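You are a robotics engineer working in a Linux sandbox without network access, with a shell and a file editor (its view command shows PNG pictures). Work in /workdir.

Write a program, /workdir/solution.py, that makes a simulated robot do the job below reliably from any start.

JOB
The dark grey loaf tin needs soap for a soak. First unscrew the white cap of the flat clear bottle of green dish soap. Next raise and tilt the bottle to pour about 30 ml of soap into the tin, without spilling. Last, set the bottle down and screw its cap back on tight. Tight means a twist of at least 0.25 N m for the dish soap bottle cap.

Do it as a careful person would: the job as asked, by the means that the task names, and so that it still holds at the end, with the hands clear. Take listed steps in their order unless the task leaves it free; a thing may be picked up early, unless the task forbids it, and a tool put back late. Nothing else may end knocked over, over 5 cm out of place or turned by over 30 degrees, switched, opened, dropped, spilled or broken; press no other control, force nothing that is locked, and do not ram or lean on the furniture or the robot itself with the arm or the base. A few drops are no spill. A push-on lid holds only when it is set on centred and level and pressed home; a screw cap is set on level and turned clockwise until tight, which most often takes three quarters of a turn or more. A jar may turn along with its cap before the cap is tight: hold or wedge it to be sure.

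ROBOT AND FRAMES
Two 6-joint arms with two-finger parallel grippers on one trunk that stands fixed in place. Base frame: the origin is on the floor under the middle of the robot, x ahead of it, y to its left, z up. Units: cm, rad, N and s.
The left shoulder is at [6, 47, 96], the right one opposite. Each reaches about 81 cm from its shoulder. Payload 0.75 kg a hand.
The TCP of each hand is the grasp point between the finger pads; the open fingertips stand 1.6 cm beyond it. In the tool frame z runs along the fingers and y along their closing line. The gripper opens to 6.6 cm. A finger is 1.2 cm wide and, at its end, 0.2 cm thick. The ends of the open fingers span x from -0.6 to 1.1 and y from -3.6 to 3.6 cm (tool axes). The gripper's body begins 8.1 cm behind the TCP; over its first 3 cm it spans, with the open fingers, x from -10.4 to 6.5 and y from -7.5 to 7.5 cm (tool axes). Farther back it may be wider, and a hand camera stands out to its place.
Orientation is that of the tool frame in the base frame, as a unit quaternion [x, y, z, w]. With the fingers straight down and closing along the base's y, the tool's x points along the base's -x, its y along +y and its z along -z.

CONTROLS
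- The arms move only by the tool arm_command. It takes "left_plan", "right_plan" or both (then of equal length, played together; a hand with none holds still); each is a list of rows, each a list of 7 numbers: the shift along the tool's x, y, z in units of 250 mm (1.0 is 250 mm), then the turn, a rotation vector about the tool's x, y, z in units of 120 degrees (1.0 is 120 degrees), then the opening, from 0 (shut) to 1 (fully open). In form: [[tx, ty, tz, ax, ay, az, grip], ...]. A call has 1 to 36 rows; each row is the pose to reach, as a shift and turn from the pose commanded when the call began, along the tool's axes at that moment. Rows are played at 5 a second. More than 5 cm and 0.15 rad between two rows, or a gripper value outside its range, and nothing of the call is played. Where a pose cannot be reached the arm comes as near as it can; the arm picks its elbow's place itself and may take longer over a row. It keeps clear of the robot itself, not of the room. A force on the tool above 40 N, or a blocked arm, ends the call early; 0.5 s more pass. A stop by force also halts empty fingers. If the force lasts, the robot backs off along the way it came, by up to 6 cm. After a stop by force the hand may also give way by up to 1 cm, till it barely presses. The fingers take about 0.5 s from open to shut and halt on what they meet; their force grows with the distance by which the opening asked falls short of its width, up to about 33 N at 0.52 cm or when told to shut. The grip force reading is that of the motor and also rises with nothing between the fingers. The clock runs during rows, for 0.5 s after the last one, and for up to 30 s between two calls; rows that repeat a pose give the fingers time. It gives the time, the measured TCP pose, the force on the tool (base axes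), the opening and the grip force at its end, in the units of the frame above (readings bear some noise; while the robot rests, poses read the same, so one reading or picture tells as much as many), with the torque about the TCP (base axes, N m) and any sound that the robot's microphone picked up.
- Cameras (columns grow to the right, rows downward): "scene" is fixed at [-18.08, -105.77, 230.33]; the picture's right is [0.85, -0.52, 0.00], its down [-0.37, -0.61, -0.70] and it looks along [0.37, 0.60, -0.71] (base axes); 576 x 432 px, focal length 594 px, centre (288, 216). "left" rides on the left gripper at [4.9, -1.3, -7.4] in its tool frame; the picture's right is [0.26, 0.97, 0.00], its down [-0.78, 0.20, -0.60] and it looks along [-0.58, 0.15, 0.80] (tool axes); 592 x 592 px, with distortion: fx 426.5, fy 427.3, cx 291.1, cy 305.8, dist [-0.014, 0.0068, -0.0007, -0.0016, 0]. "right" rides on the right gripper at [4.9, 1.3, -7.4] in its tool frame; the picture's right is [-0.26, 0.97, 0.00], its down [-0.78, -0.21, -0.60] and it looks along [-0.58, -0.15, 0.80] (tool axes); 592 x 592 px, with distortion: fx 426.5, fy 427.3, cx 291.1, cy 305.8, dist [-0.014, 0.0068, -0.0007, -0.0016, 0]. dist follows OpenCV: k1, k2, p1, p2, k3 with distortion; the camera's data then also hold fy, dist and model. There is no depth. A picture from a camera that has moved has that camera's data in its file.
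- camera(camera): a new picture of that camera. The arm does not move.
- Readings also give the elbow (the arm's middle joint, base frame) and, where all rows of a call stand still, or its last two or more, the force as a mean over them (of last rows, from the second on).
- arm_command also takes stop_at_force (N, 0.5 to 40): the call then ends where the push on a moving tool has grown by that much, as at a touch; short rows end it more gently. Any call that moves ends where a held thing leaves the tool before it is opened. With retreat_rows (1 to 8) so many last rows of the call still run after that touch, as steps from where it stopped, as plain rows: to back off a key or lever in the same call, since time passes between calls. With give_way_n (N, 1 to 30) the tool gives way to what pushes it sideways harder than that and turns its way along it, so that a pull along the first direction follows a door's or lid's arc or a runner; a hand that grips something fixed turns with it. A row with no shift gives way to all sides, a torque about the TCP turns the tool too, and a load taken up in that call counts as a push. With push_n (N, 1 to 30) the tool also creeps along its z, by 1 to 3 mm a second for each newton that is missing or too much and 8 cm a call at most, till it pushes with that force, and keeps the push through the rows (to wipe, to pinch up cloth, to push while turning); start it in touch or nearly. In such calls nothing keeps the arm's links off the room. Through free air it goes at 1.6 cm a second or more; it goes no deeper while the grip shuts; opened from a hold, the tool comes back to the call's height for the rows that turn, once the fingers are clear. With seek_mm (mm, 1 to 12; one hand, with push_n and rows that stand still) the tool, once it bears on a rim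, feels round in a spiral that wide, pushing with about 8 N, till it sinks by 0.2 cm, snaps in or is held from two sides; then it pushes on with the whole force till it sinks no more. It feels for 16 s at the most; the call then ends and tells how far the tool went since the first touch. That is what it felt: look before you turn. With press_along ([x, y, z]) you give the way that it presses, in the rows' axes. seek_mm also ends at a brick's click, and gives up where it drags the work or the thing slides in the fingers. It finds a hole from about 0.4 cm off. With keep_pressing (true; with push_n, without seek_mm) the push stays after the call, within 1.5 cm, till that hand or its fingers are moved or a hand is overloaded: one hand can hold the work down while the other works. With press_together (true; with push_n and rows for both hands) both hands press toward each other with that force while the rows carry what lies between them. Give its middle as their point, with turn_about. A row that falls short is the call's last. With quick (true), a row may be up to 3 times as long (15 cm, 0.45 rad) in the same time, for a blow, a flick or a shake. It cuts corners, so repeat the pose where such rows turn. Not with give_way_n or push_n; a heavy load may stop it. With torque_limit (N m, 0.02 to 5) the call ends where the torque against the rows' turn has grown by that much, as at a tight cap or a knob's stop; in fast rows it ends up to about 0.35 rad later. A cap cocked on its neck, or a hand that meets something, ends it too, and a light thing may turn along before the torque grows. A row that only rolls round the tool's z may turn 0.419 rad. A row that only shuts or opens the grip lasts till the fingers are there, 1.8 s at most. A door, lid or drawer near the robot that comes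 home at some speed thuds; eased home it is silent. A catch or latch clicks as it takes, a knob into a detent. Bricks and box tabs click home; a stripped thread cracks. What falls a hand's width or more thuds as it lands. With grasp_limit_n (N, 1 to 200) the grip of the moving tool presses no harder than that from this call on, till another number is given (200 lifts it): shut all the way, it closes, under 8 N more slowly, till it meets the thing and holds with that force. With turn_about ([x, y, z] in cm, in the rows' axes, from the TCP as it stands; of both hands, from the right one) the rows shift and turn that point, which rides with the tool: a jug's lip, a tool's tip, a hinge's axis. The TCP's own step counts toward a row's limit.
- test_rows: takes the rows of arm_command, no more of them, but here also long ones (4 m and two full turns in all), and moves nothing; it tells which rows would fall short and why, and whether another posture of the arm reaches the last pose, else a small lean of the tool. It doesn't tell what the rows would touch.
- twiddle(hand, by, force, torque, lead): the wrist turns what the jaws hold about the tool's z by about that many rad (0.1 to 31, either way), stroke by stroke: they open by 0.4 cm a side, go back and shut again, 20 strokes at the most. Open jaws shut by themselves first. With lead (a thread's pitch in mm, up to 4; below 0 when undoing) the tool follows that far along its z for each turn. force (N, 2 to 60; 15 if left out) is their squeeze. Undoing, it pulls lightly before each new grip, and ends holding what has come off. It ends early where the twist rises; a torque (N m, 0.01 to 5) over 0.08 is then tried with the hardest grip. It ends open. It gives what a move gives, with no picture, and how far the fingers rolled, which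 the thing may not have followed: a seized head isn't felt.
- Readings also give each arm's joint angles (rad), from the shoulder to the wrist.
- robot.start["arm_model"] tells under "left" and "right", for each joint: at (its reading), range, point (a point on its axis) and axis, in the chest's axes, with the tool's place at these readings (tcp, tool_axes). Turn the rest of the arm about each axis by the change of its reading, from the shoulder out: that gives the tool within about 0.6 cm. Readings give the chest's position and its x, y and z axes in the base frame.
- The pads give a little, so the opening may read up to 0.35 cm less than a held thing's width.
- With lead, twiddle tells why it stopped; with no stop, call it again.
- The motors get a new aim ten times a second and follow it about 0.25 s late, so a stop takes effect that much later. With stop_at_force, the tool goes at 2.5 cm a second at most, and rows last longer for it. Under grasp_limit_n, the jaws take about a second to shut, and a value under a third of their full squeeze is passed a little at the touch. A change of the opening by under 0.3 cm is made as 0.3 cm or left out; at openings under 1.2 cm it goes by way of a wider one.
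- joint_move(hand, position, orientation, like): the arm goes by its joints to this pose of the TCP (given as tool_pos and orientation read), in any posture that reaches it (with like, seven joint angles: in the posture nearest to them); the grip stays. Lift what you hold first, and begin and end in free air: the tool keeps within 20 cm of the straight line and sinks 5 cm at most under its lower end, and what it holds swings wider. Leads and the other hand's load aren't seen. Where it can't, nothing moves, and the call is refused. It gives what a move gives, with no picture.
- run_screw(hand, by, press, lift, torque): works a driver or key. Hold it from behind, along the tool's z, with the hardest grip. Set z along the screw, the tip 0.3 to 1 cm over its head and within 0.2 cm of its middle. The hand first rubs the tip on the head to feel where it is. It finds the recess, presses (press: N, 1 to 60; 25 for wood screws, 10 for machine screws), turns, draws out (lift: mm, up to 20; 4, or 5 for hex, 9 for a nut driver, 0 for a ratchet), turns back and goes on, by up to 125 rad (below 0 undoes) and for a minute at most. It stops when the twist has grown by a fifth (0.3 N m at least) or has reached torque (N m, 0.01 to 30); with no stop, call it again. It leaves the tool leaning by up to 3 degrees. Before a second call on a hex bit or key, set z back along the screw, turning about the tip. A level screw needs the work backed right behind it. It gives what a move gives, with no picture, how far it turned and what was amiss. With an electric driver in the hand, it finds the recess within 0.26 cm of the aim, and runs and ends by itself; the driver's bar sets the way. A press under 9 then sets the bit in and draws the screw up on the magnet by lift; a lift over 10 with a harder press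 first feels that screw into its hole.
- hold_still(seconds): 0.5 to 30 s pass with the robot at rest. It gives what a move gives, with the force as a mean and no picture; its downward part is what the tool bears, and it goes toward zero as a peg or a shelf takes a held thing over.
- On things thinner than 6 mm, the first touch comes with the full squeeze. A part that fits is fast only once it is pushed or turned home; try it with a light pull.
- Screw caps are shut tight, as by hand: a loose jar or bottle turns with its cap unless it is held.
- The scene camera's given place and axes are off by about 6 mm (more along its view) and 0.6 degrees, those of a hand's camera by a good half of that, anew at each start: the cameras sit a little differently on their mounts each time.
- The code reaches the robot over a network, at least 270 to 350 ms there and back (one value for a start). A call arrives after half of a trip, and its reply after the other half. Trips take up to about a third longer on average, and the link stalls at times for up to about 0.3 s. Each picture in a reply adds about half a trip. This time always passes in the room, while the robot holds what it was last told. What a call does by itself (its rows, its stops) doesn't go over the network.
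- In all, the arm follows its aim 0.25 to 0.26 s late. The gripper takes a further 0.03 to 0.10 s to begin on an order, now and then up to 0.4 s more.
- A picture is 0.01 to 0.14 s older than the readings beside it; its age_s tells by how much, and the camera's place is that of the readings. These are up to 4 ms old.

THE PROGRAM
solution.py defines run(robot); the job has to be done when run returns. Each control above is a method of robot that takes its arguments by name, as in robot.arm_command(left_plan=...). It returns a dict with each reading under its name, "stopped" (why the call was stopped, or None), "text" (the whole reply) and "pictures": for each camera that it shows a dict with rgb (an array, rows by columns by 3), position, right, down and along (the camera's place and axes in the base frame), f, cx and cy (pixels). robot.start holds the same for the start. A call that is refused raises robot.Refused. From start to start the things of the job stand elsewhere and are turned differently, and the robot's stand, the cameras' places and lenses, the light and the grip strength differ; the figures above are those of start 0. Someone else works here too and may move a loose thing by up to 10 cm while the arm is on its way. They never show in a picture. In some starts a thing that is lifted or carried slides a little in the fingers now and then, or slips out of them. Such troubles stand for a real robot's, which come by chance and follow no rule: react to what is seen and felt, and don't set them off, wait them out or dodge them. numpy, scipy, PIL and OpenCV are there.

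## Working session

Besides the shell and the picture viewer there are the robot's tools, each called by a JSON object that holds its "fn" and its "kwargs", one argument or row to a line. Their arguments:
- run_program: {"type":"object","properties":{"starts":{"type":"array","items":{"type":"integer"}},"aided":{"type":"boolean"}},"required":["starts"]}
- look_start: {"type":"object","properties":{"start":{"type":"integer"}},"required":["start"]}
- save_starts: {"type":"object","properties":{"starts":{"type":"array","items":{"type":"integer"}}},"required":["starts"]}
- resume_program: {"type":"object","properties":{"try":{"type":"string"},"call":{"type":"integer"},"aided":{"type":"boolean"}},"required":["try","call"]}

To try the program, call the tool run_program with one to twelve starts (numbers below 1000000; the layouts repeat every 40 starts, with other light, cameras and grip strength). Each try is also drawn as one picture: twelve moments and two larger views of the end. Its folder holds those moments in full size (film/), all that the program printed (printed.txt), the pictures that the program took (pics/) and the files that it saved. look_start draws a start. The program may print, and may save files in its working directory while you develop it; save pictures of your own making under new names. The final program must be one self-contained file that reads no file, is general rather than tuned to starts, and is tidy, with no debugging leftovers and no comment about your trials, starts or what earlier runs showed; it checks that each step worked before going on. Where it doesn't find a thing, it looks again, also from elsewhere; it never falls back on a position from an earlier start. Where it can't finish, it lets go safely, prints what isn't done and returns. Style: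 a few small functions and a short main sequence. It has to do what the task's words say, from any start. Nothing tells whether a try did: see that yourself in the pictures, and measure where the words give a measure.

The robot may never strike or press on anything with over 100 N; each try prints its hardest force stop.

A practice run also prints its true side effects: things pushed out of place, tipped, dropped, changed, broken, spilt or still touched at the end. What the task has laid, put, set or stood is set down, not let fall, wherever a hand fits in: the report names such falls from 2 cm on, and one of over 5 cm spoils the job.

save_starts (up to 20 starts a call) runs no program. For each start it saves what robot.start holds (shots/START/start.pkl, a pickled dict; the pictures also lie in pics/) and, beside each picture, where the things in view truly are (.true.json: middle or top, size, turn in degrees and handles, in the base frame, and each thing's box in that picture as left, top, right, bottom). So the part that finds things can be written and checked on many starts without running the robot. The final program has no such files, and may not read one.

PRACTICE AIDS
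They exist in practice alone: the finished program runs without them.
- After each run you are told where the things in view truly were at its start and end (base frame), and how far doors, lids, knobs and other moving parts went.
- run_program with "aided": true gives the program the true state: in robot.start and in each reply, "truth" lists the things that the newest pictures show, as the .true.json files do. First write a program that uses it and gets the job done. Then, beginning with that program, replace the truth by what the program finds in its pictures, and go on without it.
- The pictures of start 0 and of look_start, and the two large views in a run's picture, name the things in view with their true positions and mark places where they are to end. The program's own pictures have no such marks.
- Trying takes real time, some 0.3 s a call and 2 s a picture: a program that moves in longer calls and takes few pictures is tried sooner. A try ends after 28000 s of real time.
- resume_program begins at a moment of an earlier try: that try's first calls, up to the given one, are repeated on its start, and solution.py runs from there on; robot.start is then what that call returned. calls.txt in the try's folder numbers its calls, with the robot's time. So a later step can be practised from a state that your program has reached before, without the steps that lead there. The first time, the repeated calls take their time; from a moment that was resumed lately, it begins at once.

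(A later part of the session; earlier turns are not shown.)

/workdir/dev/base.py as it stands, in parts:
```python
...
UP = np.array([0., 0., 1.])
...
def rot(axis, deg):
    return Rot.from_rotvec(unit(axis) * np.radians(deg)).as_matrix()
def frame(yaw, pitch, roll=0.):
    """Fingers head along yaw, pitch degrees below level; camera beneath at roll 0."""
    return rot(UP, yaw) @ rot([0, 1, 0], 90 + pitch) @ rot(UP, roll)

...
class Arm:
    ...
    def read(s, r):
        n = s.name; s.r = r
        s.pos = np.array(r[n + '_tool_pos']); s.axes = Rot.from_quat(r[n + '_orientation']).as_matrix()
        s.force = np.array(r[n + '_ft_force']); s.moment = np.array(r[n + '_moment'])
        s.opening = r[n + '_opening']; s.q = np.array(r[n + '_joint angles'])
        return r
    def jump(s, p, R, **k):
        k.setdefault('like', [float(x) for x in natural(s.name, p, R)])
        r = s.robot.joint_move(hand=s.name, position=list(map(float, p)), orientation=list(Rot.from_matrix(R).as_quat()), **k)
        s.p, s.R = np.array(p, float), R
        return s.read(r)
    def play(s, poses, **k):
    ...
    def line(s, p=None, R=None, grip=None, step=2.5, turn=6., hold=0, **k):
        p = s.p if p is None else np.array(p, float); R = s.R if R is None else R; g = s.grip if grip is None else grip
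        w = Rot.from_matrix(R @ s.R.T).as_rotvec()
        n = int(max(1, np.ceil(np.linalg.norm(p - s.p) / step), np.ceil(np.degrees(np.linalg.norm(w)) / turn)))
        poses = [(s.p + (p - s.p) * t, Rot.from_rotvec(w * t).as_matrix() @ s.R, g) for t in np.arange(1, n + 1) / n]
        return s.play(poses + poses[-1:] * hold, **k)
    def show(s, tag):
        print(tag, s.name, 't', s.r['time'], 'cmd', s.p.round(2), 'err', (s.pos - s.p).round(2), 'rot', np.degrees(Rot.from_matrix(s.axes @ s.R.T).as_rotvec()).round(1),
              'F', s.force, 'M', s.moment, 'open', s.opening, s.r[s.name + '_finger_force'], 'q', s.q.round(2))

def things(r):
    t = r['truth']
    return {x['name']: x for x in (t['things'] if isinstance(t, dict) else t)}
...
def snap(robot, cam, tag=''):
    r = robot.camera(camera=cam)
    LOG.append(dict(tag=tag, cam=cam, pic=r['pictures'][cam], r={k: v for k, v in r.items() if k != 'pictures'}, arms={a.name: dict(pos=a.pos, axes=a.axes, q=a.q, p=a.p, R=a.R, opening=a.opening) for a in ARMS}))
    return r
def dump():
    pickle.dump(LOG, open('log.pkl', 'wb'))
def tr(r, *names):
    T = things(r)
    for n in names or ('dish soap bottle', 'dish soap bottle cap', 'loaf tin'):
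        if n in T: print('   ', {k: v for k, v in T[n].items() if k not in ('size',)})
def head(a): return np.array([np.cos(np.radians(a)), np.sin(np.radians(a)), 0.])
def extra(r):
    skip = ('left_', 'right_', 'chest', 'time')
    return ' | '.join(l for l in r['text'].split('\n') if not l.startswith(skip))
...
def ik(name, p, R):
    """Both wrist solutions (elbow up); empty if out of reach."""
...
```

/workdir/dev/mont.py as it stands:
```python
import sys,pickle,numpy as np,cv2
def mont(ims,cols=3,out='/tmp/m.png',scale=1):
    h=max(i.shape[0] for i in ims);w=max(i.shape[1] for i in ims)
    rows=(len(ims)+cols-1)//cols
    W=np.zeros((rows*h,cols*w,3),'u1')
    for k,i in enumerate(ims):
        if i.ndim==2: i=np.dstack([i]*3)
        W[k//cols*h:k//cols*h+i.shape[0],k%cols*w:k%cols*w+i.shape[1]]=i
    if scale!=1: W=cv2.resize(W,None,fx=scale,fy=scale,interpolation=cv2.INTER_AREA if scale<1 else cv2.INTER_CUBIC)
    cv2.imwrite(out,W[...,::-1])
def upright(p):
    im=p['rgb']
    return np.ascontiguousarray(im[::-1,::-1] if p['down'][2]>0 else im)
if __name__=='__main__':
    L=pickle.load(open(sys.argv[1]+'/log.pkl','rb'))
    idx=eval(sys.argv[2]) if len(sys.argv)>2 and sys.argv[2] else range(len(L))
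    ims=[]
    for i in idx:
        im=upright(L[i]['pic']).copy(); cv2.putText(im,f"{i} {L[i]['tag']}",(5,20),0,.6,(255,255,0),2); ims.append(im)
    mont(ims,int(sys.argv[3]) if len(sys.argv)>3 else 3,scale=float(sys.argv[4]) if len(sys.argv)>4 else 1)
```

View /tmp/m.png

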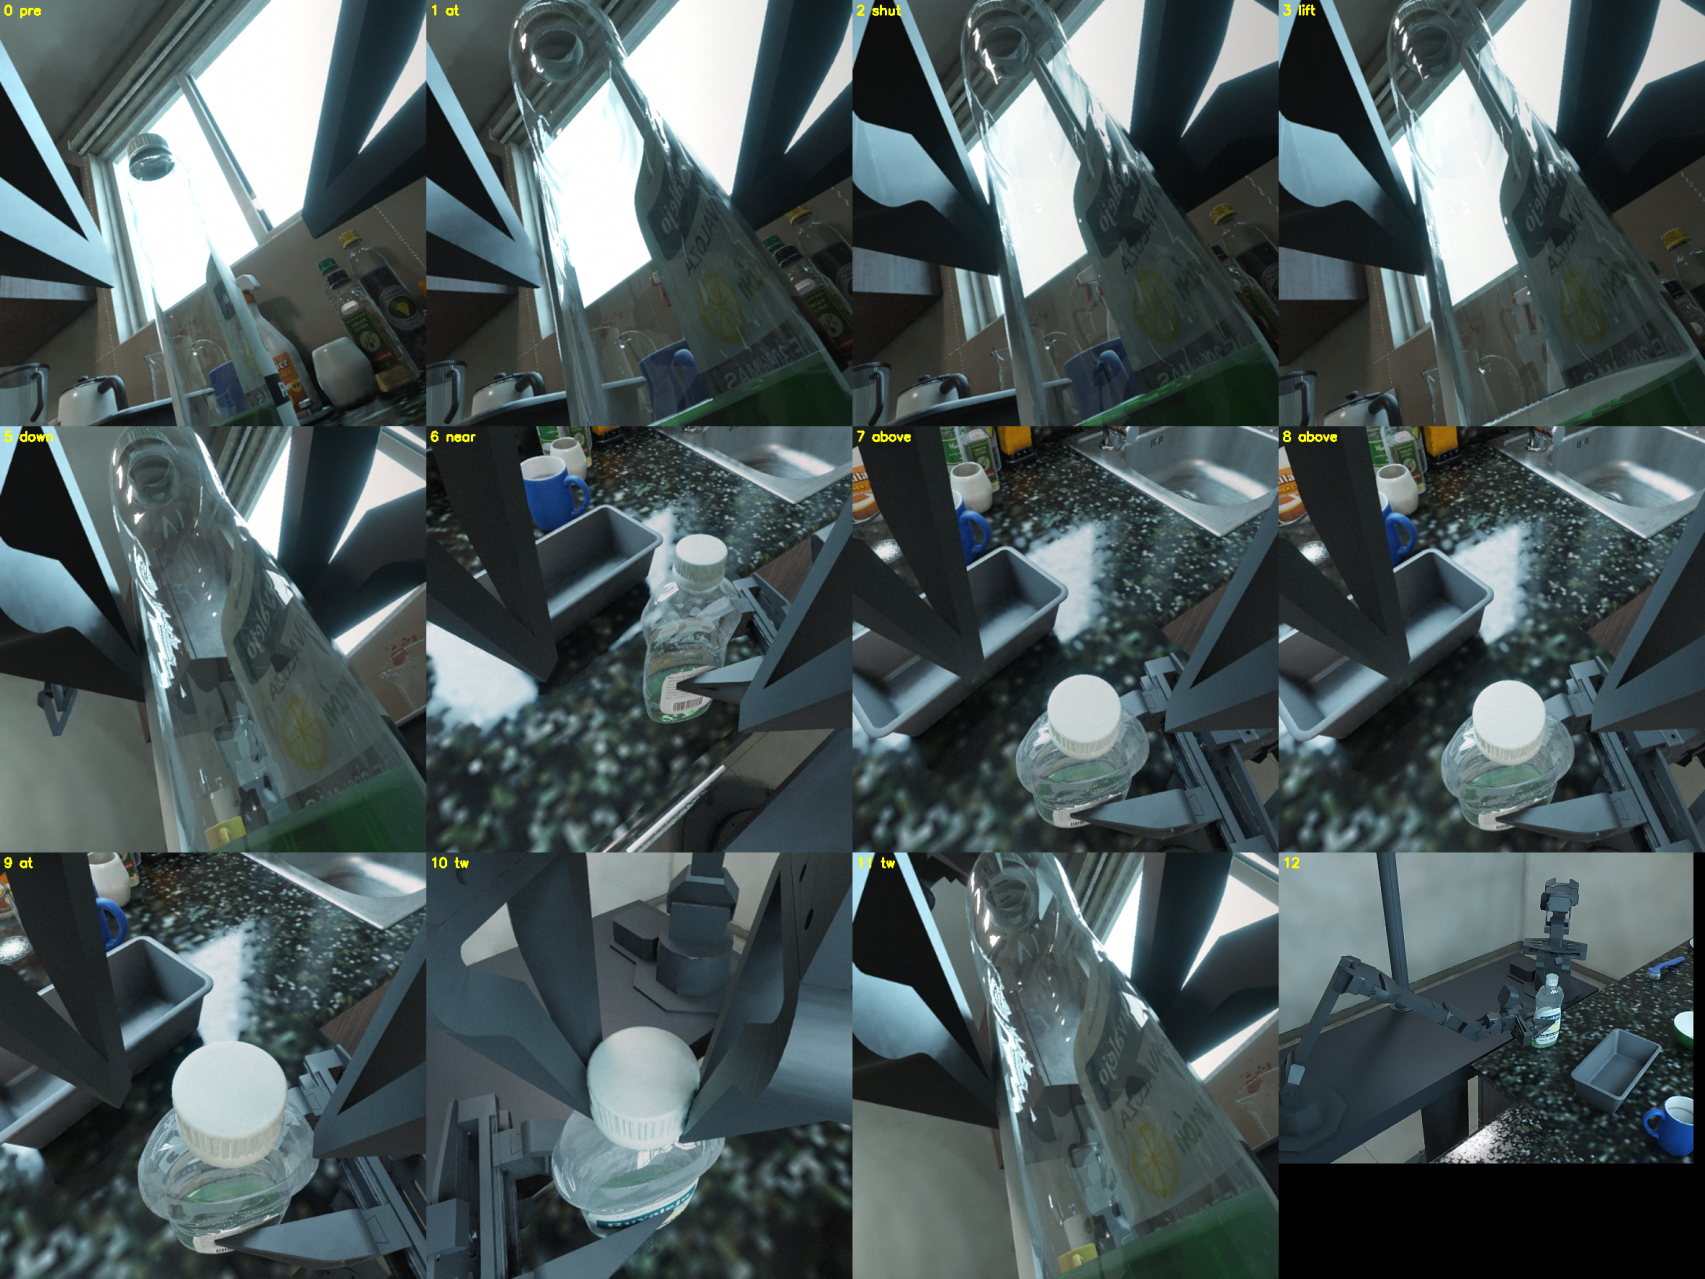

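```bash
cd /workdir; cat >> dev/base.py <<'E'
def settle(A, p, R, n=3, tol=.15, **k):
    p = np.array(p, float)
    A.line(p, R, **k)
    for _ in range(n):
        dp, dR = p - A.pos, R @ A.axes.T
        if np.linalg.norm(dp) < tol: break
        A.line(A.p + dp, dR @ A.R)
def qerr(A):
    q = min(ik(A.name, A.p, A.R), key=lambda q: np.abs(q - A.q).sum(), default=A.q)
    return np.degrees(A.q - q).round(1)[[0, 1, 3, 4, 5, 6]]
def roll(A, ang, rise=0., step=.3, **k):
    n = int(np.ceil(abs(ang) / step)); out = None
    while n > 0:
        m = min(n, int(3.0 / step)); part = ang * m / n; up = rise * m / n
        out = A.play([(A.p + up * t * UP, A.R @ rot(UP, np.degrees(part * t)), A.grip) for t in np.arange(1, m + 1) / m], **k)
        if out['stopped']: break
        ang -= part; rise -= up; n -= m
    return out
E
cat > dev/e3.py <<'E'
def run(robot):
    T = things(robot.start); b = np.array(T['dish soap bottle']['centre']); yaw = T['dish soap bottle']['yaw']; tin = np.array(T['loaf tin']['centre'])
    A = Arm(robot, 'right'); L = Arm(robot, 'left')
    g = np.array([b[0], b[1], 100.])
    A.jump(g - 12 * head(yaw) + 8 * UP, frame(yaw, 0)); A.line(g - 8 * head(yaw)); print(qerr(A))
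    A.line(g, step=1.5); print(qerr(A))
    A.line(grip=0, hold=3)
    A.line(g + 12 * UP); A.show('lift'); print(qerr(A))
    A.read(robot.hold_still(seconds=2)); A.show('lift'); print(qerr(A))
    S = np.array([31, 13, 100.])
    A.line(S + 12 * UP, frame(67, 0)); print(qerr(A))
    A.line(S - .6 * UP); A.show('down'); print(qerr(A))
    r = snap(robot, 'right', 'down'); tr(r, 'dish soap bottle')
    c = np.array(things(r)['dish soap bottle cap']['centre'])
    L.line(c + [-6, 8, 5], frame(-54, 90)); print(qerr(L))
    L.line(c + [0, 0, 5]); print(qerr(L)); roll(L, 2.8); L.show('rolled')
    L.line(L.p - 3.2 * UP, step=1); L.show('at'); print(qerr(L)); snap(robot, 'left', 'at')
    for s in range(2):
        L.line(grip=0, hold=2); L.show('shut'); tr(snap(robot, 'left', 'shut'), 'dish soap bottle cap', 'dish soap bottle')
        for k in range(4):
            r = roll(L, -1.4, .07); L.show('turn'); print(extra(r)); tr(r, 'dish soap bottle cap', 'dish soap bottle')
        if s == 0:
            L.line(grip=.8, hold=1); roll(L, 5.6, step=.41)
    snap(robot, 'left', 'turned')
    L.line(L.p + 3 * UP, step=.5); L.show('lift'); tr(snap(robot, 'left', 'lifted')); snap(robot, 'right', 'lifted')
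    roll(L, 2.8, step=.41); snap(robot, 'left', 'lifted')
    L.line([30, 32, 115], frame(-40, 85)); snap(robot, 'left', 'away')
    dump()
E
cat dev/base.py dev/e3.py > solution.py
```

```text
(no output)
```

{"fn": "run_program", "kwargs": {
  "starts": [1],
  "aided": true
}}

```text
start 1: the program ran to its end; ended at 65 s after 37 calls; force stops 0; side effects: dish soap is still touched; dish soap/cap is still touched; picture: runs/006_start1/film.png
truly, at the start (base frame, cm): dish soap bottle middle [48.3, -7.8, 100.7], turned 42.0 degrees; loaf tin middle [53.1, 14.1, 93.5], turned -82.0 degrees; porridge bowl middle [60.5, 43.5, 93.4], turned -90.0 degrees; dish brush middle [32.0, 80.0, 92.0], turned -90.0 degrees; used fork middle [60.0, 56.0, 91.1], turned -6.0 degrees; dish soap bottle cap middle [48.3, -7.8, 110.8], turned 42.0 degrees; greasy spoon middle [60.0, 61.0, 90.9], turned 3.0 degrees; mug of coffee middle [59.0, 71.5, 94.7], turned -120.0 degrees
truly, at the end (base frame, cm): dish soap bottle middle [31.9, 12.9, 100.8], turned 67.0 degrees; loaf tin middle [53.1, 14.1, 93.5], turned -82.0 degrees; dish soap bottle cap middle [30.6, 31.9, 113.7], turned -165.0 degrees; top drawer middle [47.5, 18.4, 77.4], slid to 0.0 (shut 0.0, open 42.0); porridge bowl middle [60.5, 43.5, 93.4], turned -90.0 degrees; used mug middle [71.0, 6.5, 94.7], turned -140.0 degrees; second drawer middle [47.4, 18.4, 60.9], slid to 0.0 (shut 0.0, open 42.0)
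truly, parts that move: top drawer slides from 0 (shut) to 420 (open) mm: 0 at the start, 0 to 0 on the way, 0 at the end; tap lever turns from 0 (shut) to 26 (open) degrees: 0 at the start, 0 to 0 on the way, 0 at the end; tap temperature collar turns from 0 (shut) to 88 (open) degrees: -0 at the start, -0 to -0 on the way, -0 at the end; second drawer slides from 0 (shut) to 420 (open) mm: 0 at the start, 0 to 0 on the way, 0 at the end
md [ 32.2   12.6  112.95] err [ 0.19 -0.18 -0.86] rot [ 1.4  0.1 -0.2] F [-9.1 13.  -8.4] M [-0.29 -0.29 -0.01] open 2.9 33.3 q [ 0.92  0.34  0.    0.9  -0.01  1.92 -1.43]
left joints allow a turn about the tool's z of: [1.571, -4.363]
    {'name': 'dish soap bottle cap', 'centre': [32.5, 12.7, 111.3], 'yaw': 100.0, 'tilt': 2, 'foot_top_z': [110.4, 112.2]}
    {'name': 'dish soap bottle', 'centre': [32.0, 12.8, 100.8], 'yaw': 67.0, 'tilt': 3, 'foot_top_z': [89.9, 111.6]}
turn left t 51.7 cmd [ 32.2   12.6  113.02] err [ 0.07 -0.22 -0.76] rot [ 1.2  0.1 -0.5] F [-5.3  6.9 -7.6] M [-0.27 -0.2   0.  ] open 2.9 33.0 q [ 0.93  0.34  0.    0.9  -0.01  1.93 -0.03]
left joints allow a turn about the tool's z of: [2.967, -2.967]
    {'name': 'dish soap bottle cap', 'centre': [32.7, 12.7, 111.4], 'yaw': -180.0, 'tilt': 5, 'foot_top_z': [110.4, 112.5]}
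    {'name': 'dish soap bottle', 'centre': [32.0, 12.8, 100.8], 'yaw': 67.0, 'tilt': 4, 'foot_top_z': [89.9, 111.6]}
turn left t 53.7 cmd [ 32.2   12.6  113.09] err [-0.15 -0.35 -0.71] rot [ 1.1  0.4 -0.8] F [-7.1  8.5 -9. ] M [-0.13 -0.08 -0.02] open 2.9 32.9 q [ 0.93  0.34  0.    0.89 -0.    1.93  1.37]
left joints allow a turn about the tool's z of: [4.363, -1.571]
    {'name': 'dish soap bottle cap', 'centre': [32.5, 12.8, 111.6], 'yaw': -100.0, 'tilt': 6, 'foot_top_z': [110.5, 112.6]}
    {'name': 'dish soap bottle', 'centre': [32.0, 12.8, 100.8], 'yaw': 67.0, 'tilt': 3, 'foot_top_z': [89.9, 111.6]}
turn left t 55.6 cmd [ 32.2   12.6  113.16] err [-0.06 -0.25 -0.64] rot [ 0.9  0.3 -0.7] F [-4.5  6.6 -5.9] M [-0.02  0.09 -0.03] open 2.9 33.6 q [ 0.93  0.34  0.    0.89 -0.    1.93  2.77]
left joints allow a turn about the tool's z of: [5.76, -0.175]
    {'name': 'dish soap bottle cap', 'centre': [32.4, 12.9, 111.7], 'yaw': -19.0, 'tilt': 4, 'foot_top_z': [110.7, 112.7]}
    {'name': 'dish soap bottle', 'centre': [31.9, 12.9, 100.8], 'yaw': 67.0, 'tilt': 3, 'foot_top_z': [89.9, 111.6]}
lift left t 58.3 cmd [ 32.2   12.6  116.16] err [-0.11 -0.17 -0.28] rot [ 0.6  0.  -0.3] F [-16.5  21.2 -20.1] M [-0.41 -0.16 -0.1 ] open 2.9 32.9 q [ 0.93  0.4   0.    0.66 -0.    2.09  2.78]
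    {'name': 'dish soap bottle', 'centre': [31.9, 12.9, 100.8], 'yaw': 67.0, 'tilt': 3, 'foot_top_z': [89.9, 111.6]}
    {'name': 'dish soap bottle cap', 'centre': [32.3, 13.0, 115.1], 'yaw': -19.0, 'tilt': 4, 'foot_top_z': [114.1, 116.1]}
    {'name': 'loaf tin', 'centre': [53.1, 14.1, 93.5], 'yaw': -82.0, 'tilt': 0, 'foot_top_z': [90.0, 97.0]}
```

```bash
cd /workdir; cat runs/006_start1/printed.txt | sed "s/'name': 'dish soap //; s/'foot_top_z'/z/" | cut -c1-200
```

```text
[ 0.  -0.3  1.2  0.1  0.5 -0.2]
[ 0.1  0.   1.  -0.1  0.1  0. ]
lift right t 11.2 cmd [ 48.3  -7.8 112. ] err [ 0.33  0.33 -3.51] rot [-2.4  2.7  0.2] F [  0.4   0.4 -12.4] M [ 0.19 -0.31  0.01] open 3.96 33.0 q [ 0.75  0.2   0.    1.87  0.04 -0.44 -0.03]
[-0.1  2.8  0.9 -0.8  0.   0.8]
lift right t 14.0 cmd [ 48.3  -7.8 112. ] err [ 0.37  0.38 -3.33] rot [-2.3  2.7  0.2] F [  1.5   0.4 -11. ] M [ 0.17 -0.28  0.05] open 3.96 32.7 q [ 0.75  0.2   0.    1.86  0.04 -0.44 -0.04]
[-0.1  2.6  0.6 -0.7  0.2  0.7]
[-0.1  0.3  1.4  0.8 -0.2 -0.7]
down right t 19.1 cmd [31.  13.  99.4] err [ 0.12 -0.01 -0.38] rot [-0.5  0.2 -0.4] F [1.8 3.5 5.5] M [-0.47  0.21 -0.11] open 3.96 32.8 q [ 1.18  0.58  0.    1.66  0.03 -0.66 -0.02]
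[ 0.1  0.2 -0.   0.6  0.4 -0.5]
    {bottle', 'centre': [31.8, 12.9, 100.7], 'yaw': 66.0, 'tilt': 3, z: [89.9, 111.6]}
[-0.2 -0.4  0.9 -0.4 -0.3  0.1]
[ 0.1 -0.3  1.  -0.4 -0.4 -0.3]
rolled left t 27.4 cmd [ 32.2  12.6 115.8] err [ 0.09 -0.16 -0.31] rot [ 0.7 -0.2  0.6] F [  8.6 -10.   13. ] M [ 0.27  0.3  -0.01] open 6.59 0.1 q [ 0.92  0.4   0.    0.68 -0.01  2.07 -2.82]
at left t 29.1 cmd [ 32.2  12.6 112.6] err [ 0.33 -0.4  -1.42] rot [1.9 0.5 0.2] F [ 16.9 -20.7  13.8] M [0.3  0.27 0.03] open 6.59 0.1 q [ 0.92  0.34  0.    0.92 -0.01  1.9  -2.82]
[ 0.3  1.7  0.2 -0.8 -0.1  0.2]
shut left t 31.4 cmd [ 32.2  12.6 112.6] err [ 0.2  -0.43 -1.46] rot [1.8 0.7 0.1] F [  9.8 -16.3   7.6] M [0.38 0.22 0.08] open 2.86 33.2 q [ 0.93  0.34  0.    0.93 -0.01  1.9  -2.82]
    {bottle cap', 'centre': [32.3, 12.9, 110.9], 'yaw': 67.0, 'tilt': 3, z: [109.9, 111.8]}
    {bottle', 'centre': [31.7, 12.9, 100.8], 'yaw': 67.0, 'tilt': 3, z: [89.9, 111.6]}
turn left t 33.8 cmd [ 32.2   12.6  112.67] err [ 0.31 -0.03 -1.41] rot [ 2.4  0.8 -0.6] F [-2.2  6.2 -2.3] M [ 0.22  0.16 -0.09] open 2.84 32.2 q [ 0.92  0.34  0.    0.93 -0.02  1.92 -1.44]
left joints allow a turn about the tool's z of: [1.571, -4.363]
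    {bottle cap', 'centre': [32.4, 12.7, 110.9], 'yaw': 144.0, 'tilt': 3, z: [110.0, 111.9]}
    {bottle', 'centre': [31.8, 12.8, 100.8], 'yaw': 67.0, 'tilt': 3, z: [89.9, 111.6]}
turn left t 35.8 cmd [ 32.2   12.6  112.74] err [-0.13 -0.24 -1.35] rot [ 2.   1.6 -0.7] F [ -6.4   8.1 -10.9] M [ 0.17  0.61 -0.07] open 2.83 32.0 q [ 0.92  0.34  0.    0.92  0.    1.92 -0.03]
left joints allow a turn about the tool's z of: [2.967, -2.967]
    {bottle cap', 'centre': [32.6, 12.4, 111.0], 'yaw': -136.0, 'tilt': 3, z: [110.1, 112.0]}
    {bottle', 'centre': [32.2, 12.7, 100.8], 'yaw': 66.0, 'tilt': 3, z: [89.9, 111.6]}
turn left t 37.7 cmd [ 32.2   12.6  112.81] err [-0.32 -0.56 -1.35] rot [ 1.4  1.4 -1.4] F [-13.5  14.8 -23. ] M [-0.53  0.12 -0.07] open 2.83 32.1 q [0.93 0.34 0.   0.92 0.   1.92 1.37]
left joints allow a turn about the tool's z of: [4.363, -1.571]
    {bottle cap', 'centre': [32.6, 12.7, 111.1], 'yaw': -56.0, 'tilt': 3, z: [110.1, 112.1]}
    {bottle', 'centre': [32.0, 12.8, 100.8], 'yaw': 67.0, 'tilt': 3, z: [89.9, 111.6]}
turn left t 39.7 cmd [ 32.2   12.6  112.88] err [-0.04 -0.46 -1.19] rot [ 1.5  0.6 -0.9] F [ 0.  -2.8 -2. ] M [ 0.18  0.27 -0.05] open 2.83 31.8 q [ 0.93  0.34  0.    0.91 -0.01  1.92  2.77]
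left joints allow a turn about the tool's z of: [5.76, -0.175]
    {bottle cap', 'centre': [32.3, 13.1, 111.3], 'yaw': 25.0, 'tilt': 1, z: [110.4, 112.2]}
    {bottle', 'centre': [31.8, 12.9, 100.8], 'yaw': 67.0, 'tilt': 3, z: [89.9, 111.6]}
shut left t 47.3 cmd [ 32.2   12.6  112.88] err [ 0.14 -0.32 -0.9 ] rot [1.4 0.3 0.2] F [ 6.1 -9.4  6.6] M [0.42 0.16 0.07] open 2.9 33.6 q [ 0.93  0.34  0.    0.91 -0.01  1.92 -2.82]
    {bottle cap', 'centre': [32.5, 12.8, 111.2], 'yaw': 21.0, 'tilt': 3, z: [110.2, 112.1]}
    {bottle', 'centre': [31.9, 12.9, 100.8], 'yaw': 67.0, 'tilt': 3, z: [89.9, 111.6]}
turn left t 49.9 cmd [ 32.2   12.6  112.95] err [ 0.19 -0.18 -0.86] rot [ 1.4  0.1 -0.2] F [-9.1 13.  -8.4] M [-0.29 -0.29 -0.01] open 2.9 33.3 q [ 0.92  0.34  0.    0.9  -0.01  1.92 -1.43]
left joints allow a turn about the tool's z of: [1.571, -4.363]
    {bottle cap', 'centre': [32.5, 12.7, 111.3], 'yaw': 100.0, 'tilt': 2, z: [110.4, 112.2]}
    {bottle', 'centre': [32.0, 12.8, 100.8], 'yaw': 67.0, 'tilt': 3, z: [89.9, 111.6]}
turn left t 51.7 cmd [ 32.2   12.6  113.02] err [ 0.07 -0.22 -0.76] rot [ 1.2  0.1 -0.5] F [-5.3  6.9 -7.6] M [-0.27 -0.2   0.  ] open 2.9 33.0 q [ 0.93  0.34  0.    0.9  -0.01  1.93 -0.03]
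left joints allow a turn about the tool's z of: [2.967, -2.967]
    {bottle cap', 'centre': [32.7, 12.7, 111.4], 'yaw': -180.0, 'tilt': 5, z: [110.4, 112.5]}
    {bottle', 'centre': [32.0, 12.8, 100.8], 'yaw': 67.0, 'tilt': 4, z: [89.9, 111.6]}
turn left t 53.7 cmd [ 32.2   12.6  113.09] err [-0.15 -0.35 -0.71] rot [ 1.1  0.4 -0.8] F [-7.1  8.5 -9. ] M [-0.13 -0.08 -0.02] open 2.9 32.9 q [ 0.93  0.34  0.    0.89 -0.    1.93  1.37]
left joints allow a turn about the tool's z of: [4.363, -1.571]
    {bottle cap', 'centre': [32.5, 12.8, 111.6], 'yaw': -100.0, 'tilt': 6, z: [110.5, 112.6]}
    {bottle', 'centre': [32.0, 12.8, 100.8], 'yaw': 67.0, 'tilt': 3, z: [89.9, 111.6]}
turn left t 55.6 cmd [ 32.2   12.6  113.16] err [-0.06 -0.25 -0.64] rot [ 0.9  0.3 -0.7] F [-4.5  6.6 -5.9] M [-0.02  0.09 -0.03] open 2.9 33.6 q [ 0.93  0.34  0.    0.89 -0.    1.93  2.77]
left joints allow a turn about the tool's z of: [5.76, -0.175]
    {bottle cap', 'centre': [32.4, 12.9, 111.7], 'yaw': -19.0, 'tilt': 4, z: [110.7, 112.7]}
    {bottle', 'centre': [31.9, 12.9, 100.8], 'yaw': 67.0, 'tilt': 3, z: [89.9, 111.6]}
lift left t 58.3 cmd [ 32.2   12.6  116.16] err [-0.11 -0.17 -0.28] rot [ 0.6  0.  -0.3] F [-16.5  21.2 -20.1] M [-0.41 -0.16 -0.1 ] open 2.9 32.9 q [ 0.93  0.4   0.    0.66 -0.    2.09  2.78]
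    {bottle', 'centre': [31.9, 12.9, 100.8], 'yaw': 67.0, 'tilt': 3, z: [89.9, 111.6]}
    {bottle cap', 'centre': [32.3, 13.0, 115.1], 'yaw': -19.0, 'tilt': 4, z: [114.1, 116.1]}
    {'name': 'loaf tin', 'centre': [53.1, 14.1, 93.5], 'yaw': -82.0, 'tilt': 0, z: [90.0, 97.0]}
```

```bash
cd /workdir; tail -5 runs/006_start1/calls.txt; cat >> dev/base.py <<'E'
import builtins
_out = open('out.txt', 'w')
def print(*a, **k):
    builtins.print(*a, **k, file=_out, flush=True)
E
cat > dev/e4.py <<'E'
def run(robot):
    A = Arm(robot, 'right'); L = Arm(robot, 'left'); A.grip = L.grip = 0
    snap(robot, 'right', 'start')
    L.line([40, 33, 112], frame(-60, 90)); L.show('view')
    M = np.array([53.1, 10, 104.]); yaw = 48
    def pose(t):
        R = frame(yaw, 0, -t); m = M + UP * max(0, 19 * np.cos(np.radians(t)))
        return m + 11.8 * R[:, 0], R
    A.line(A.p + 14 * UP)
    A.line(*pose(0)); snap(robot, 'left', '0'); snap(robot, 'right', '0')
    t0 = 0
    for t in (60, 80, 86, 90, 94, 98, 102, 106, 110):
        ts = np.linspace(t0, t, int(np.ceil((t - t0) / 4)) + 1)[1:]; t0 = t
        r = A.play([(*pose(x), 0) for x in ts]); A.show(f'tilt {t}'); print(extra(r)); tr(r, 'dish soap bottle', 'loaf tin')
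        snap(robot, 'left', str(t)); snap(robot, 'right', str(t))
        if t >= 90:
            robot.hold_still(seconds=2); snap(robot, 'left', str(t) + ' later')
    A.play([(*pose(x), 0) for x in np.linspace(110, 0, 20)[1:]]); snap(robot, 'left', 'end'); r = snap(robot, 'right', 'end'); tr(r)
    dump()
E
cat dev/base.py dev/e4.py > solution.py
```

```text
33 59.1 s camera
34 61.6 s arm_command
35 61.9 s camera
36 64.5 s arm_command
37 64.9 s camera
```

{"fn": "resume_program", "kwargs": {
  "try": "006_start1",
  "call": 36,
  "aided": true
}}

```text
start 1: the program ran to its end; ended at 122 s after 48 calls; force stops 0; side effects: dish soap is still touched; dish soap/cap is still touched; picture: runs/007_start1/film.png
truly, at the start (base frame, cm): dish soap bottle middle [48.3, -7.8, 100.7], turned 42.0 degrees; loaf tin middle [53.1, 14.1, 93.5], turned -82.0 degrees; porridge bowl middle [60.5, 43.5, 93.4], turned -90.0 degrees; dish brush middle [32.0, 80.0, 92.0], turned -90.0 degrees; used fork middle [60.0, 56.0, 91.1], turned -6.0 degrees; dish soap bottle cap middle [48.3, -7.8, 110.8], turned 42.0 degrees; greasy spoon middle [60.0, 61.0, 90.9], turned 3.0 degrees; mug of coffee middle [59.0, 71.5, 94.7], turned -120.0 degrees
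truly, at the end (base frame, cm): dish soap bottle middle [54.2, 10.2, 108.8], turned 49.0 degrees; loaf tin middle [52.5, 14.6, 93.5], turned -83.0 degrees; dish soap bottle cap middle [39.9, 33.4, 111.4], turned 175.0 degrees; used mug middle [71.0, 6.5, 94.7], turned -140.0 degrees; furred glass middle [79.0, 17.0, 94.6], turned -90.0 degrees; porridge bowl middle [60.5, 43.5, 93.4], turned -90.0 degrees; top drawer middle [47.5, 18.4, 77.4], slid to 0.0 (shut 0.0, open 42.0); china salt pot middle [82.2, -1.2, 93.7], turned -90.0 degrees; sink stopper middle [83.5, 6.5, 91.3], turned -90.0 degrees; olive oil bottle middle [87.7, -5.8, 98.1], turned -93.0 degrees; spray bottle middle [92.5, 14.0, 103.5], turned -98.0 degrees; spray bottle trigger middle [93.0, 17.6, 112.5], turned to -0.0 degrees (shut 0.0, open 20.0); water jug middle [88.0, 31.0, 100.5], turned -70.0 degrees; sunflower oil bottle middle [94.3, -3.9, 100.4], turned -80.0 degrees
truly, parts that move: top drawer slides from 0 (shut) to 420 (open) mm: 0 at the start, 0 to 0 on the way, 0 at the end; tap lever turns from 0 (shut) to 26 (open) degrees: 0 at the start, 0 to 0 on the way, 0 at the end; tap temperature collar turns from 0 (shut) to 88 (open) degrees: -0 at the start, -0 to -0 on the way, -0 at the end; second drawer slides from 0 (shut) to 420 (open) mm: 0 at the start, 0 to 0 on the way, 0 at the end; kettle switch turns from 0 (shut) to 14 (open) degrees: 0 at the start, 0 to 0 on the way, 0 at the end; spray bottle trigger turns from 0 (shut) to 20 (open) degrees: -0 at the start, -0 to -0 on the way, -0 at the end
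```

```bash
cd /workdir; grep -v "^left j\|^right j" runs/007_start1/out.txt | sed "s/'name': 'dish soap //; s/'foot_top_z'/z/" | cut -c1-170 | head -48; python3 dev/mont.py runs/007_start1 "[i for i,e in enumerate(L) if e['cam']=='left'][2:]" 5 .62
```

```text
view left t 66.9 cmd [ 40.  33. 112.] err [-0.49  0.22  0.27] rot [-0.7 -0.5  0.3] F [-15.1   4.9 -13.2] M [-0.25 -0.35 -0.02] open 2.9 32.8 q [ 0.39  0.02  0.    1.33  0
tilt 60 right t 76.5 cmd [ 60.69   3.16 107.6 ] err [-0.01  0.28 -0.92] rot [-0.   1.4  0. ] F [-0.2  1.6  3. ] M [-0.12  0.33 -0.21] open 3.96 32.8 q [ 0.71  0.77  0.   
    {bottle', 'centre': [60.4, 4.0, 107.6], 'yaw': 48.0, 'tilt': 56, z: [99.7, 115.6]}
    {'name': 'loaf tin', 'centre': [53.1, 14.1, 93.5], 'yaw': -82.0, 'tilt': 0, z: [90.0, 97.0]}
tilt 80 right t 79.4 cmd [ 61.74   2.22 105.25] err [-0.04  0.28 -0.87] rot [-0.1  1.2 -0. ] F [3.8 3.8 3.7] M [-0.3   0.25 -0.17] open 3.96 32.6 q [ 0.69  0.8   0.    1.
    {bottle', 'centre': [61.2, 3.1, 104.9], 'yaw': 48.0, 'tilt': 76, z: [100.0, 109.8]}
    {'name': 'loaf tin', 'centre': [53.1, 14.1, 93.5], 'yaw': -82.0, 'tilt': 0, z: [90.0, 97.0]}
tilt 86 right t 81.7 cmd [ 61.85   2.12 104.5 ] err [-0.08  0.13 -0.88] rot [-0.3  1.7 -0. ] F [1.9 4.7 4.1] M [-0.2   0.32 -0.23] open 3.96 32.6 q [ 0.68  0.81  0.    1.
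    {bottle', 'centre': [61.3, 2.9, 104.0], 'yaw': 48.0, 'tilt': 82, z: [100.1, 107.9]}
    {'name': 'loaf tin', 'centre': [53.1, 14.1, 93.5], 'yaw': -82.0, 'tilt': 0, z: [90.0, 97.0]}
tilt 90 right t 83.8 cmd [ 61.87   2.1  104.  ] err [ 0.02  0.12 -0.99] rot [-0.4  1.2 -0.3] F [1.1 1.7 4.5] M [-0.34  0.24 -0.15] open 3.96 32.7 q [ 0.68  0.82  0.    1.
    {bottle', 'centre': [61.4, 2.9, 103.3], 'yaw': 48.0, 'tilt': 86, z: [100.1, 106.4]}
    {'name': 'loaf tin', 'centre': [53.1, 14.1, 93.5], 'yaw': -82.0, 'tilt': 0, z: [90.0, 97.0]}
tilt 94 right t 89.3 cmd [ 61.85   2.12 104.82] err [ 0.    0.16 -2.35] rot [-1.1  2.  -0.1] F [-4.9 -7.3 -1.2] M [ 0.16 -0.25  0.24] open 3.96 32.7 q [ 0.68  0.82  0.   
    {bottle', 'centre': [61.3, 3.0, 102.6], 'yaw': 48.0, 'tilt': 90, z: [100.2, 105.1]}
    {'name': 'loaf tin', 'centre': [53.1, 14.1, 93.5], 'yaw': -82.0, 'tilt': 0, z: [90.0, 97.0]}
tilt 98 right t 94.8 cmd [ 61.78   2.18 105.64] err [ 0.01  0.2  -3.27] rot [-1.4  2.5  0.4] F [ -9.8 -11.3  -2.9] M [ 0.18 -0.15  0.11] open 3.96 32.5 q [ 0.68  0.82  0.
    {bottle', 'centre': [61.3, 3.0, 102.4], 'yaw': 48.0, 'tilt': 94, z: [99.3, 105.6]}
    {'name': 'loaf tin', 'centre': [53.1, 14.1, 93.5], 'yaw': -82.0, 'tilt': 0, z: [90.0, 97.0]}
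tilt 102 right t 100.3 cmd [ 61.68   2.28 106.45] err [ 0.23  0.12 -3.9 ] rot [-1.9  3.2 -0.1] F [-5.8 -9.2 -4.7] M [ 0.28 -0.17  0.2 ] open 3.96 32.4 q [ 0.68  0.82  0. 
    {bottle', 'centre': [61.4, 3.1, 102.5], 'yaw': 48.0, 'tilt': 97, z: [98.6, 106.4]}
    {'name': 'loaf tin', 'centre': [53.1, 14.1, 93.5], 'yaw': -81.0, 'tilt': 0, z: [90.0, 97.0]}
tilt 106 right t 105.7 cmd [ 61.53   2.41 107.25] err [ 0.3   0.12 -4.49] rot [-1.9  3.2  0.2] F [-2.7 -4.9 -7.8] M [ 0.34 -0.14  0.19] open 3.95 32.3 q [ 0.68  0.82  0. 
    {bottle', 'centre': [61.4, 3.2, 102.6], 'yaw': 48.0, 'tilt': 101, z: [98.1, 107.2]}
    {'name': 'loaf tin', 'centre': [53.1, 14.1, 93.5], 'yaw': -82.0, 'tilt': 0, z: [90.0, 97.0]}
tilt 110 right t 111.5 cmd [ 61.34   2.58 108.04] err [ 0.42  0.2  -4.79] rot [-2.3  3.3  0. ] F [ 2.8 -0.7 -7.8] M [ 0.18 -0.23  0.24] open 3.93 31.7 q [ 0.69  0.82  0. 
    {bottle', 'centre': [61.3, 3.4, 103.0], 'yaw': 48.0, 'tilt': 106, z: [97.7, 108.4]}
    {'name': 'loaf tin', 'centre': [53.1, 14.1, 93.5], 'yaw': -82.0, 'tilt': 0, z: [90.0, 97.0]}
    {bottle', 'centre': [54.2, 10.2, 108.8], 'yaw': 49.0, 'tilt': 5, z: [97.8, 119.8]}
    {bottle cap', 'centre': [39.9, 33.4, 111.4], 'yaw': 175.0, 'tilt': 2, z: [110.5, 112.4]}
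    {'name': 'loaf tin', 'centre': [52.5, 14.6, 93.5], 'yaw': -83.0, 'tilt': 0, z: [90.0, 97.0]}
```

View /tmp/m.png

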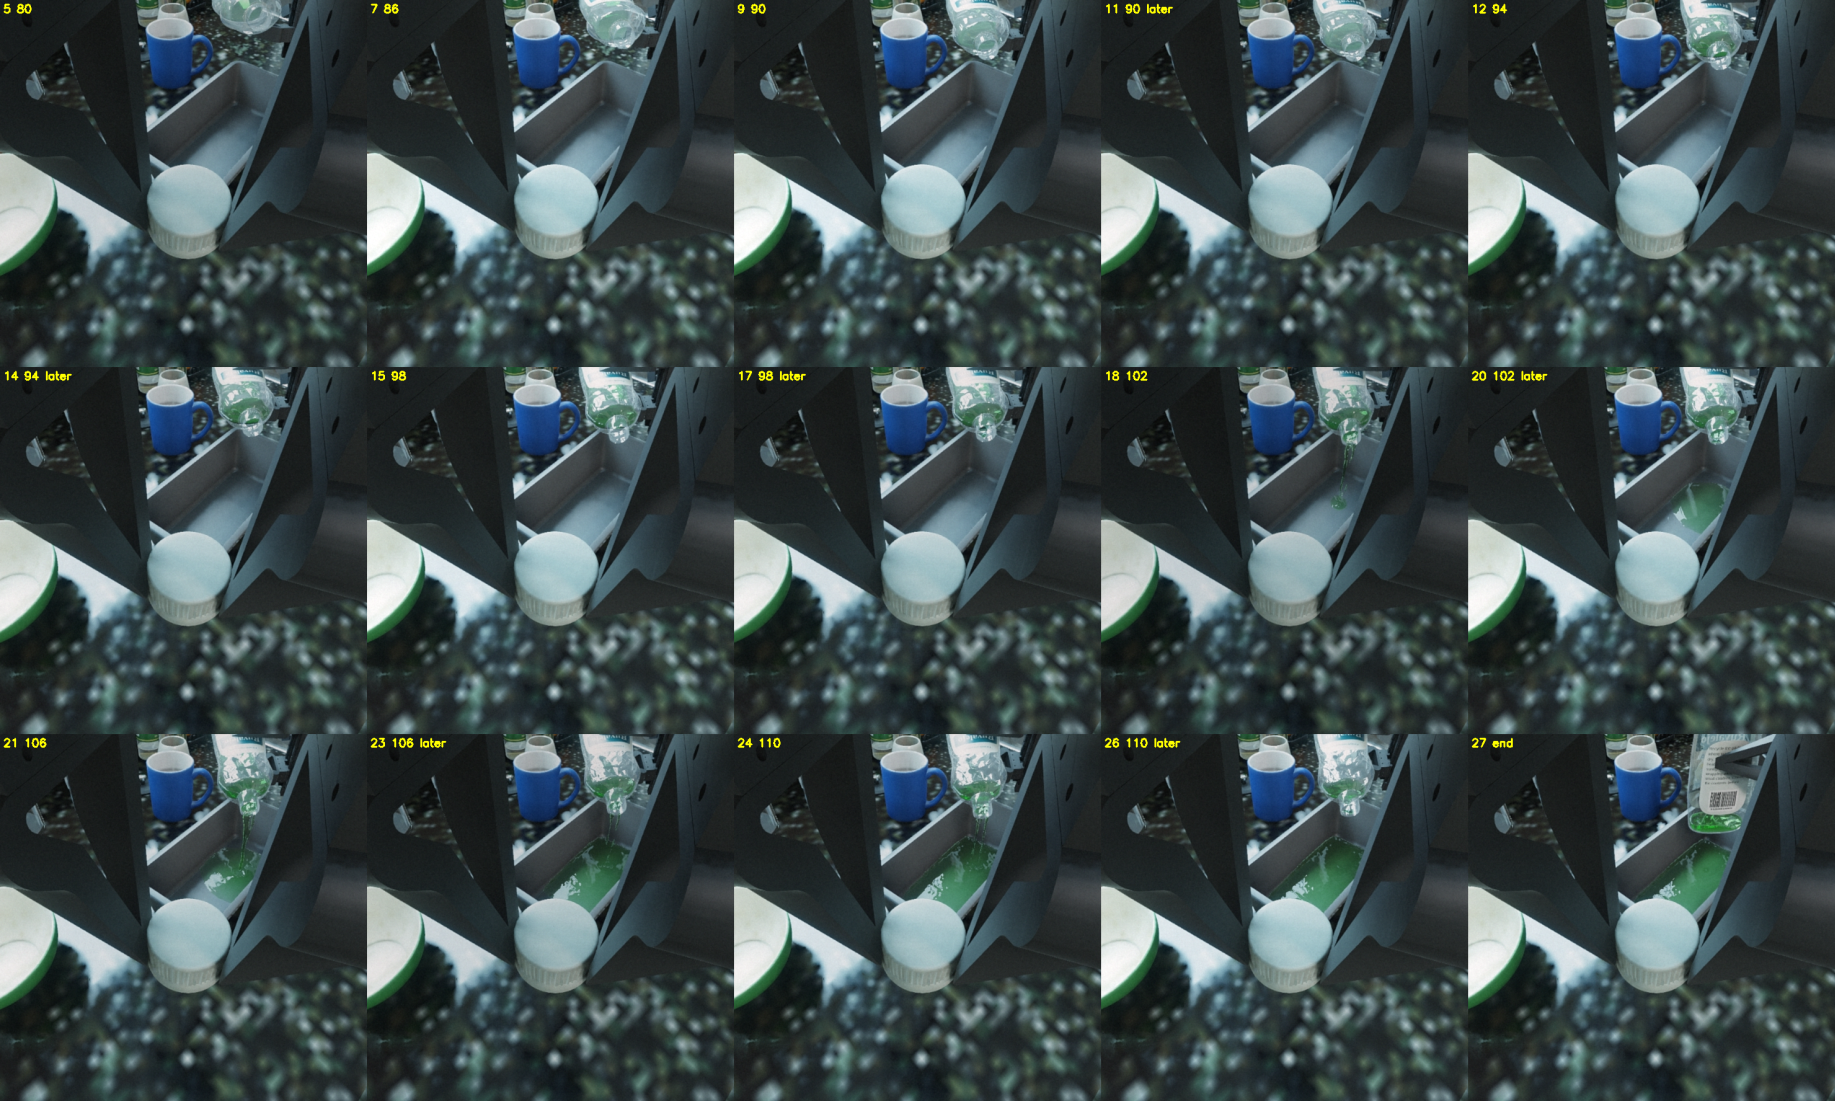

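```bash
cd /workdir; python3 - <<'E'
import sys;sys.path.insert(0,'dev')
from mont import *
L=pickle.load(open('runs/007_start1/log.pkl','rb'))
ims=[]
for i,e in enumerate(L):
    if e['cam']=='right' and e['tag'] not in('60','86'):
        im=e['pic']['rgb'][::-1,::-1].copy(); cv2.putText(im,f"{i} {e['tag']}",(5,20),0,.6,(255,255,0),2); ims.append(im)
mont(ims,5,scale=.62)
E
ls -la --time-style=full-iso runs/007_start1/pics | head -8
```

```text
total 14372
drwxr-xr-x 2 agent agent   4096 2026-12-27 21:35:55.513106129 +0000 .
drwxr-xr-x 4 agent agent   4096 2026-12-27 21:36:34.580087903 +0000 ..
-rw-r--r-- 1 agent agent    274 1970-01-01 00:00:00.000000000 +0000 049_right.json
-rw-r--r-- 1 agent agent 484955 1970-01-01 00:00:00.000000000 +0000 049_right.png
-rw-r--r-- 1 agent agent    277 1970-01-01 00:00:00.000000000 +0000 054_left.json
-rw-r--r-- 1 agent agent 507573 1970-01-01 00:00:00.000000000 +0000 054_left.png
-rw-r--r-- 1 agent agent    274 1970-01-01 00:00:00.000000000 +0000 055_right.json
```

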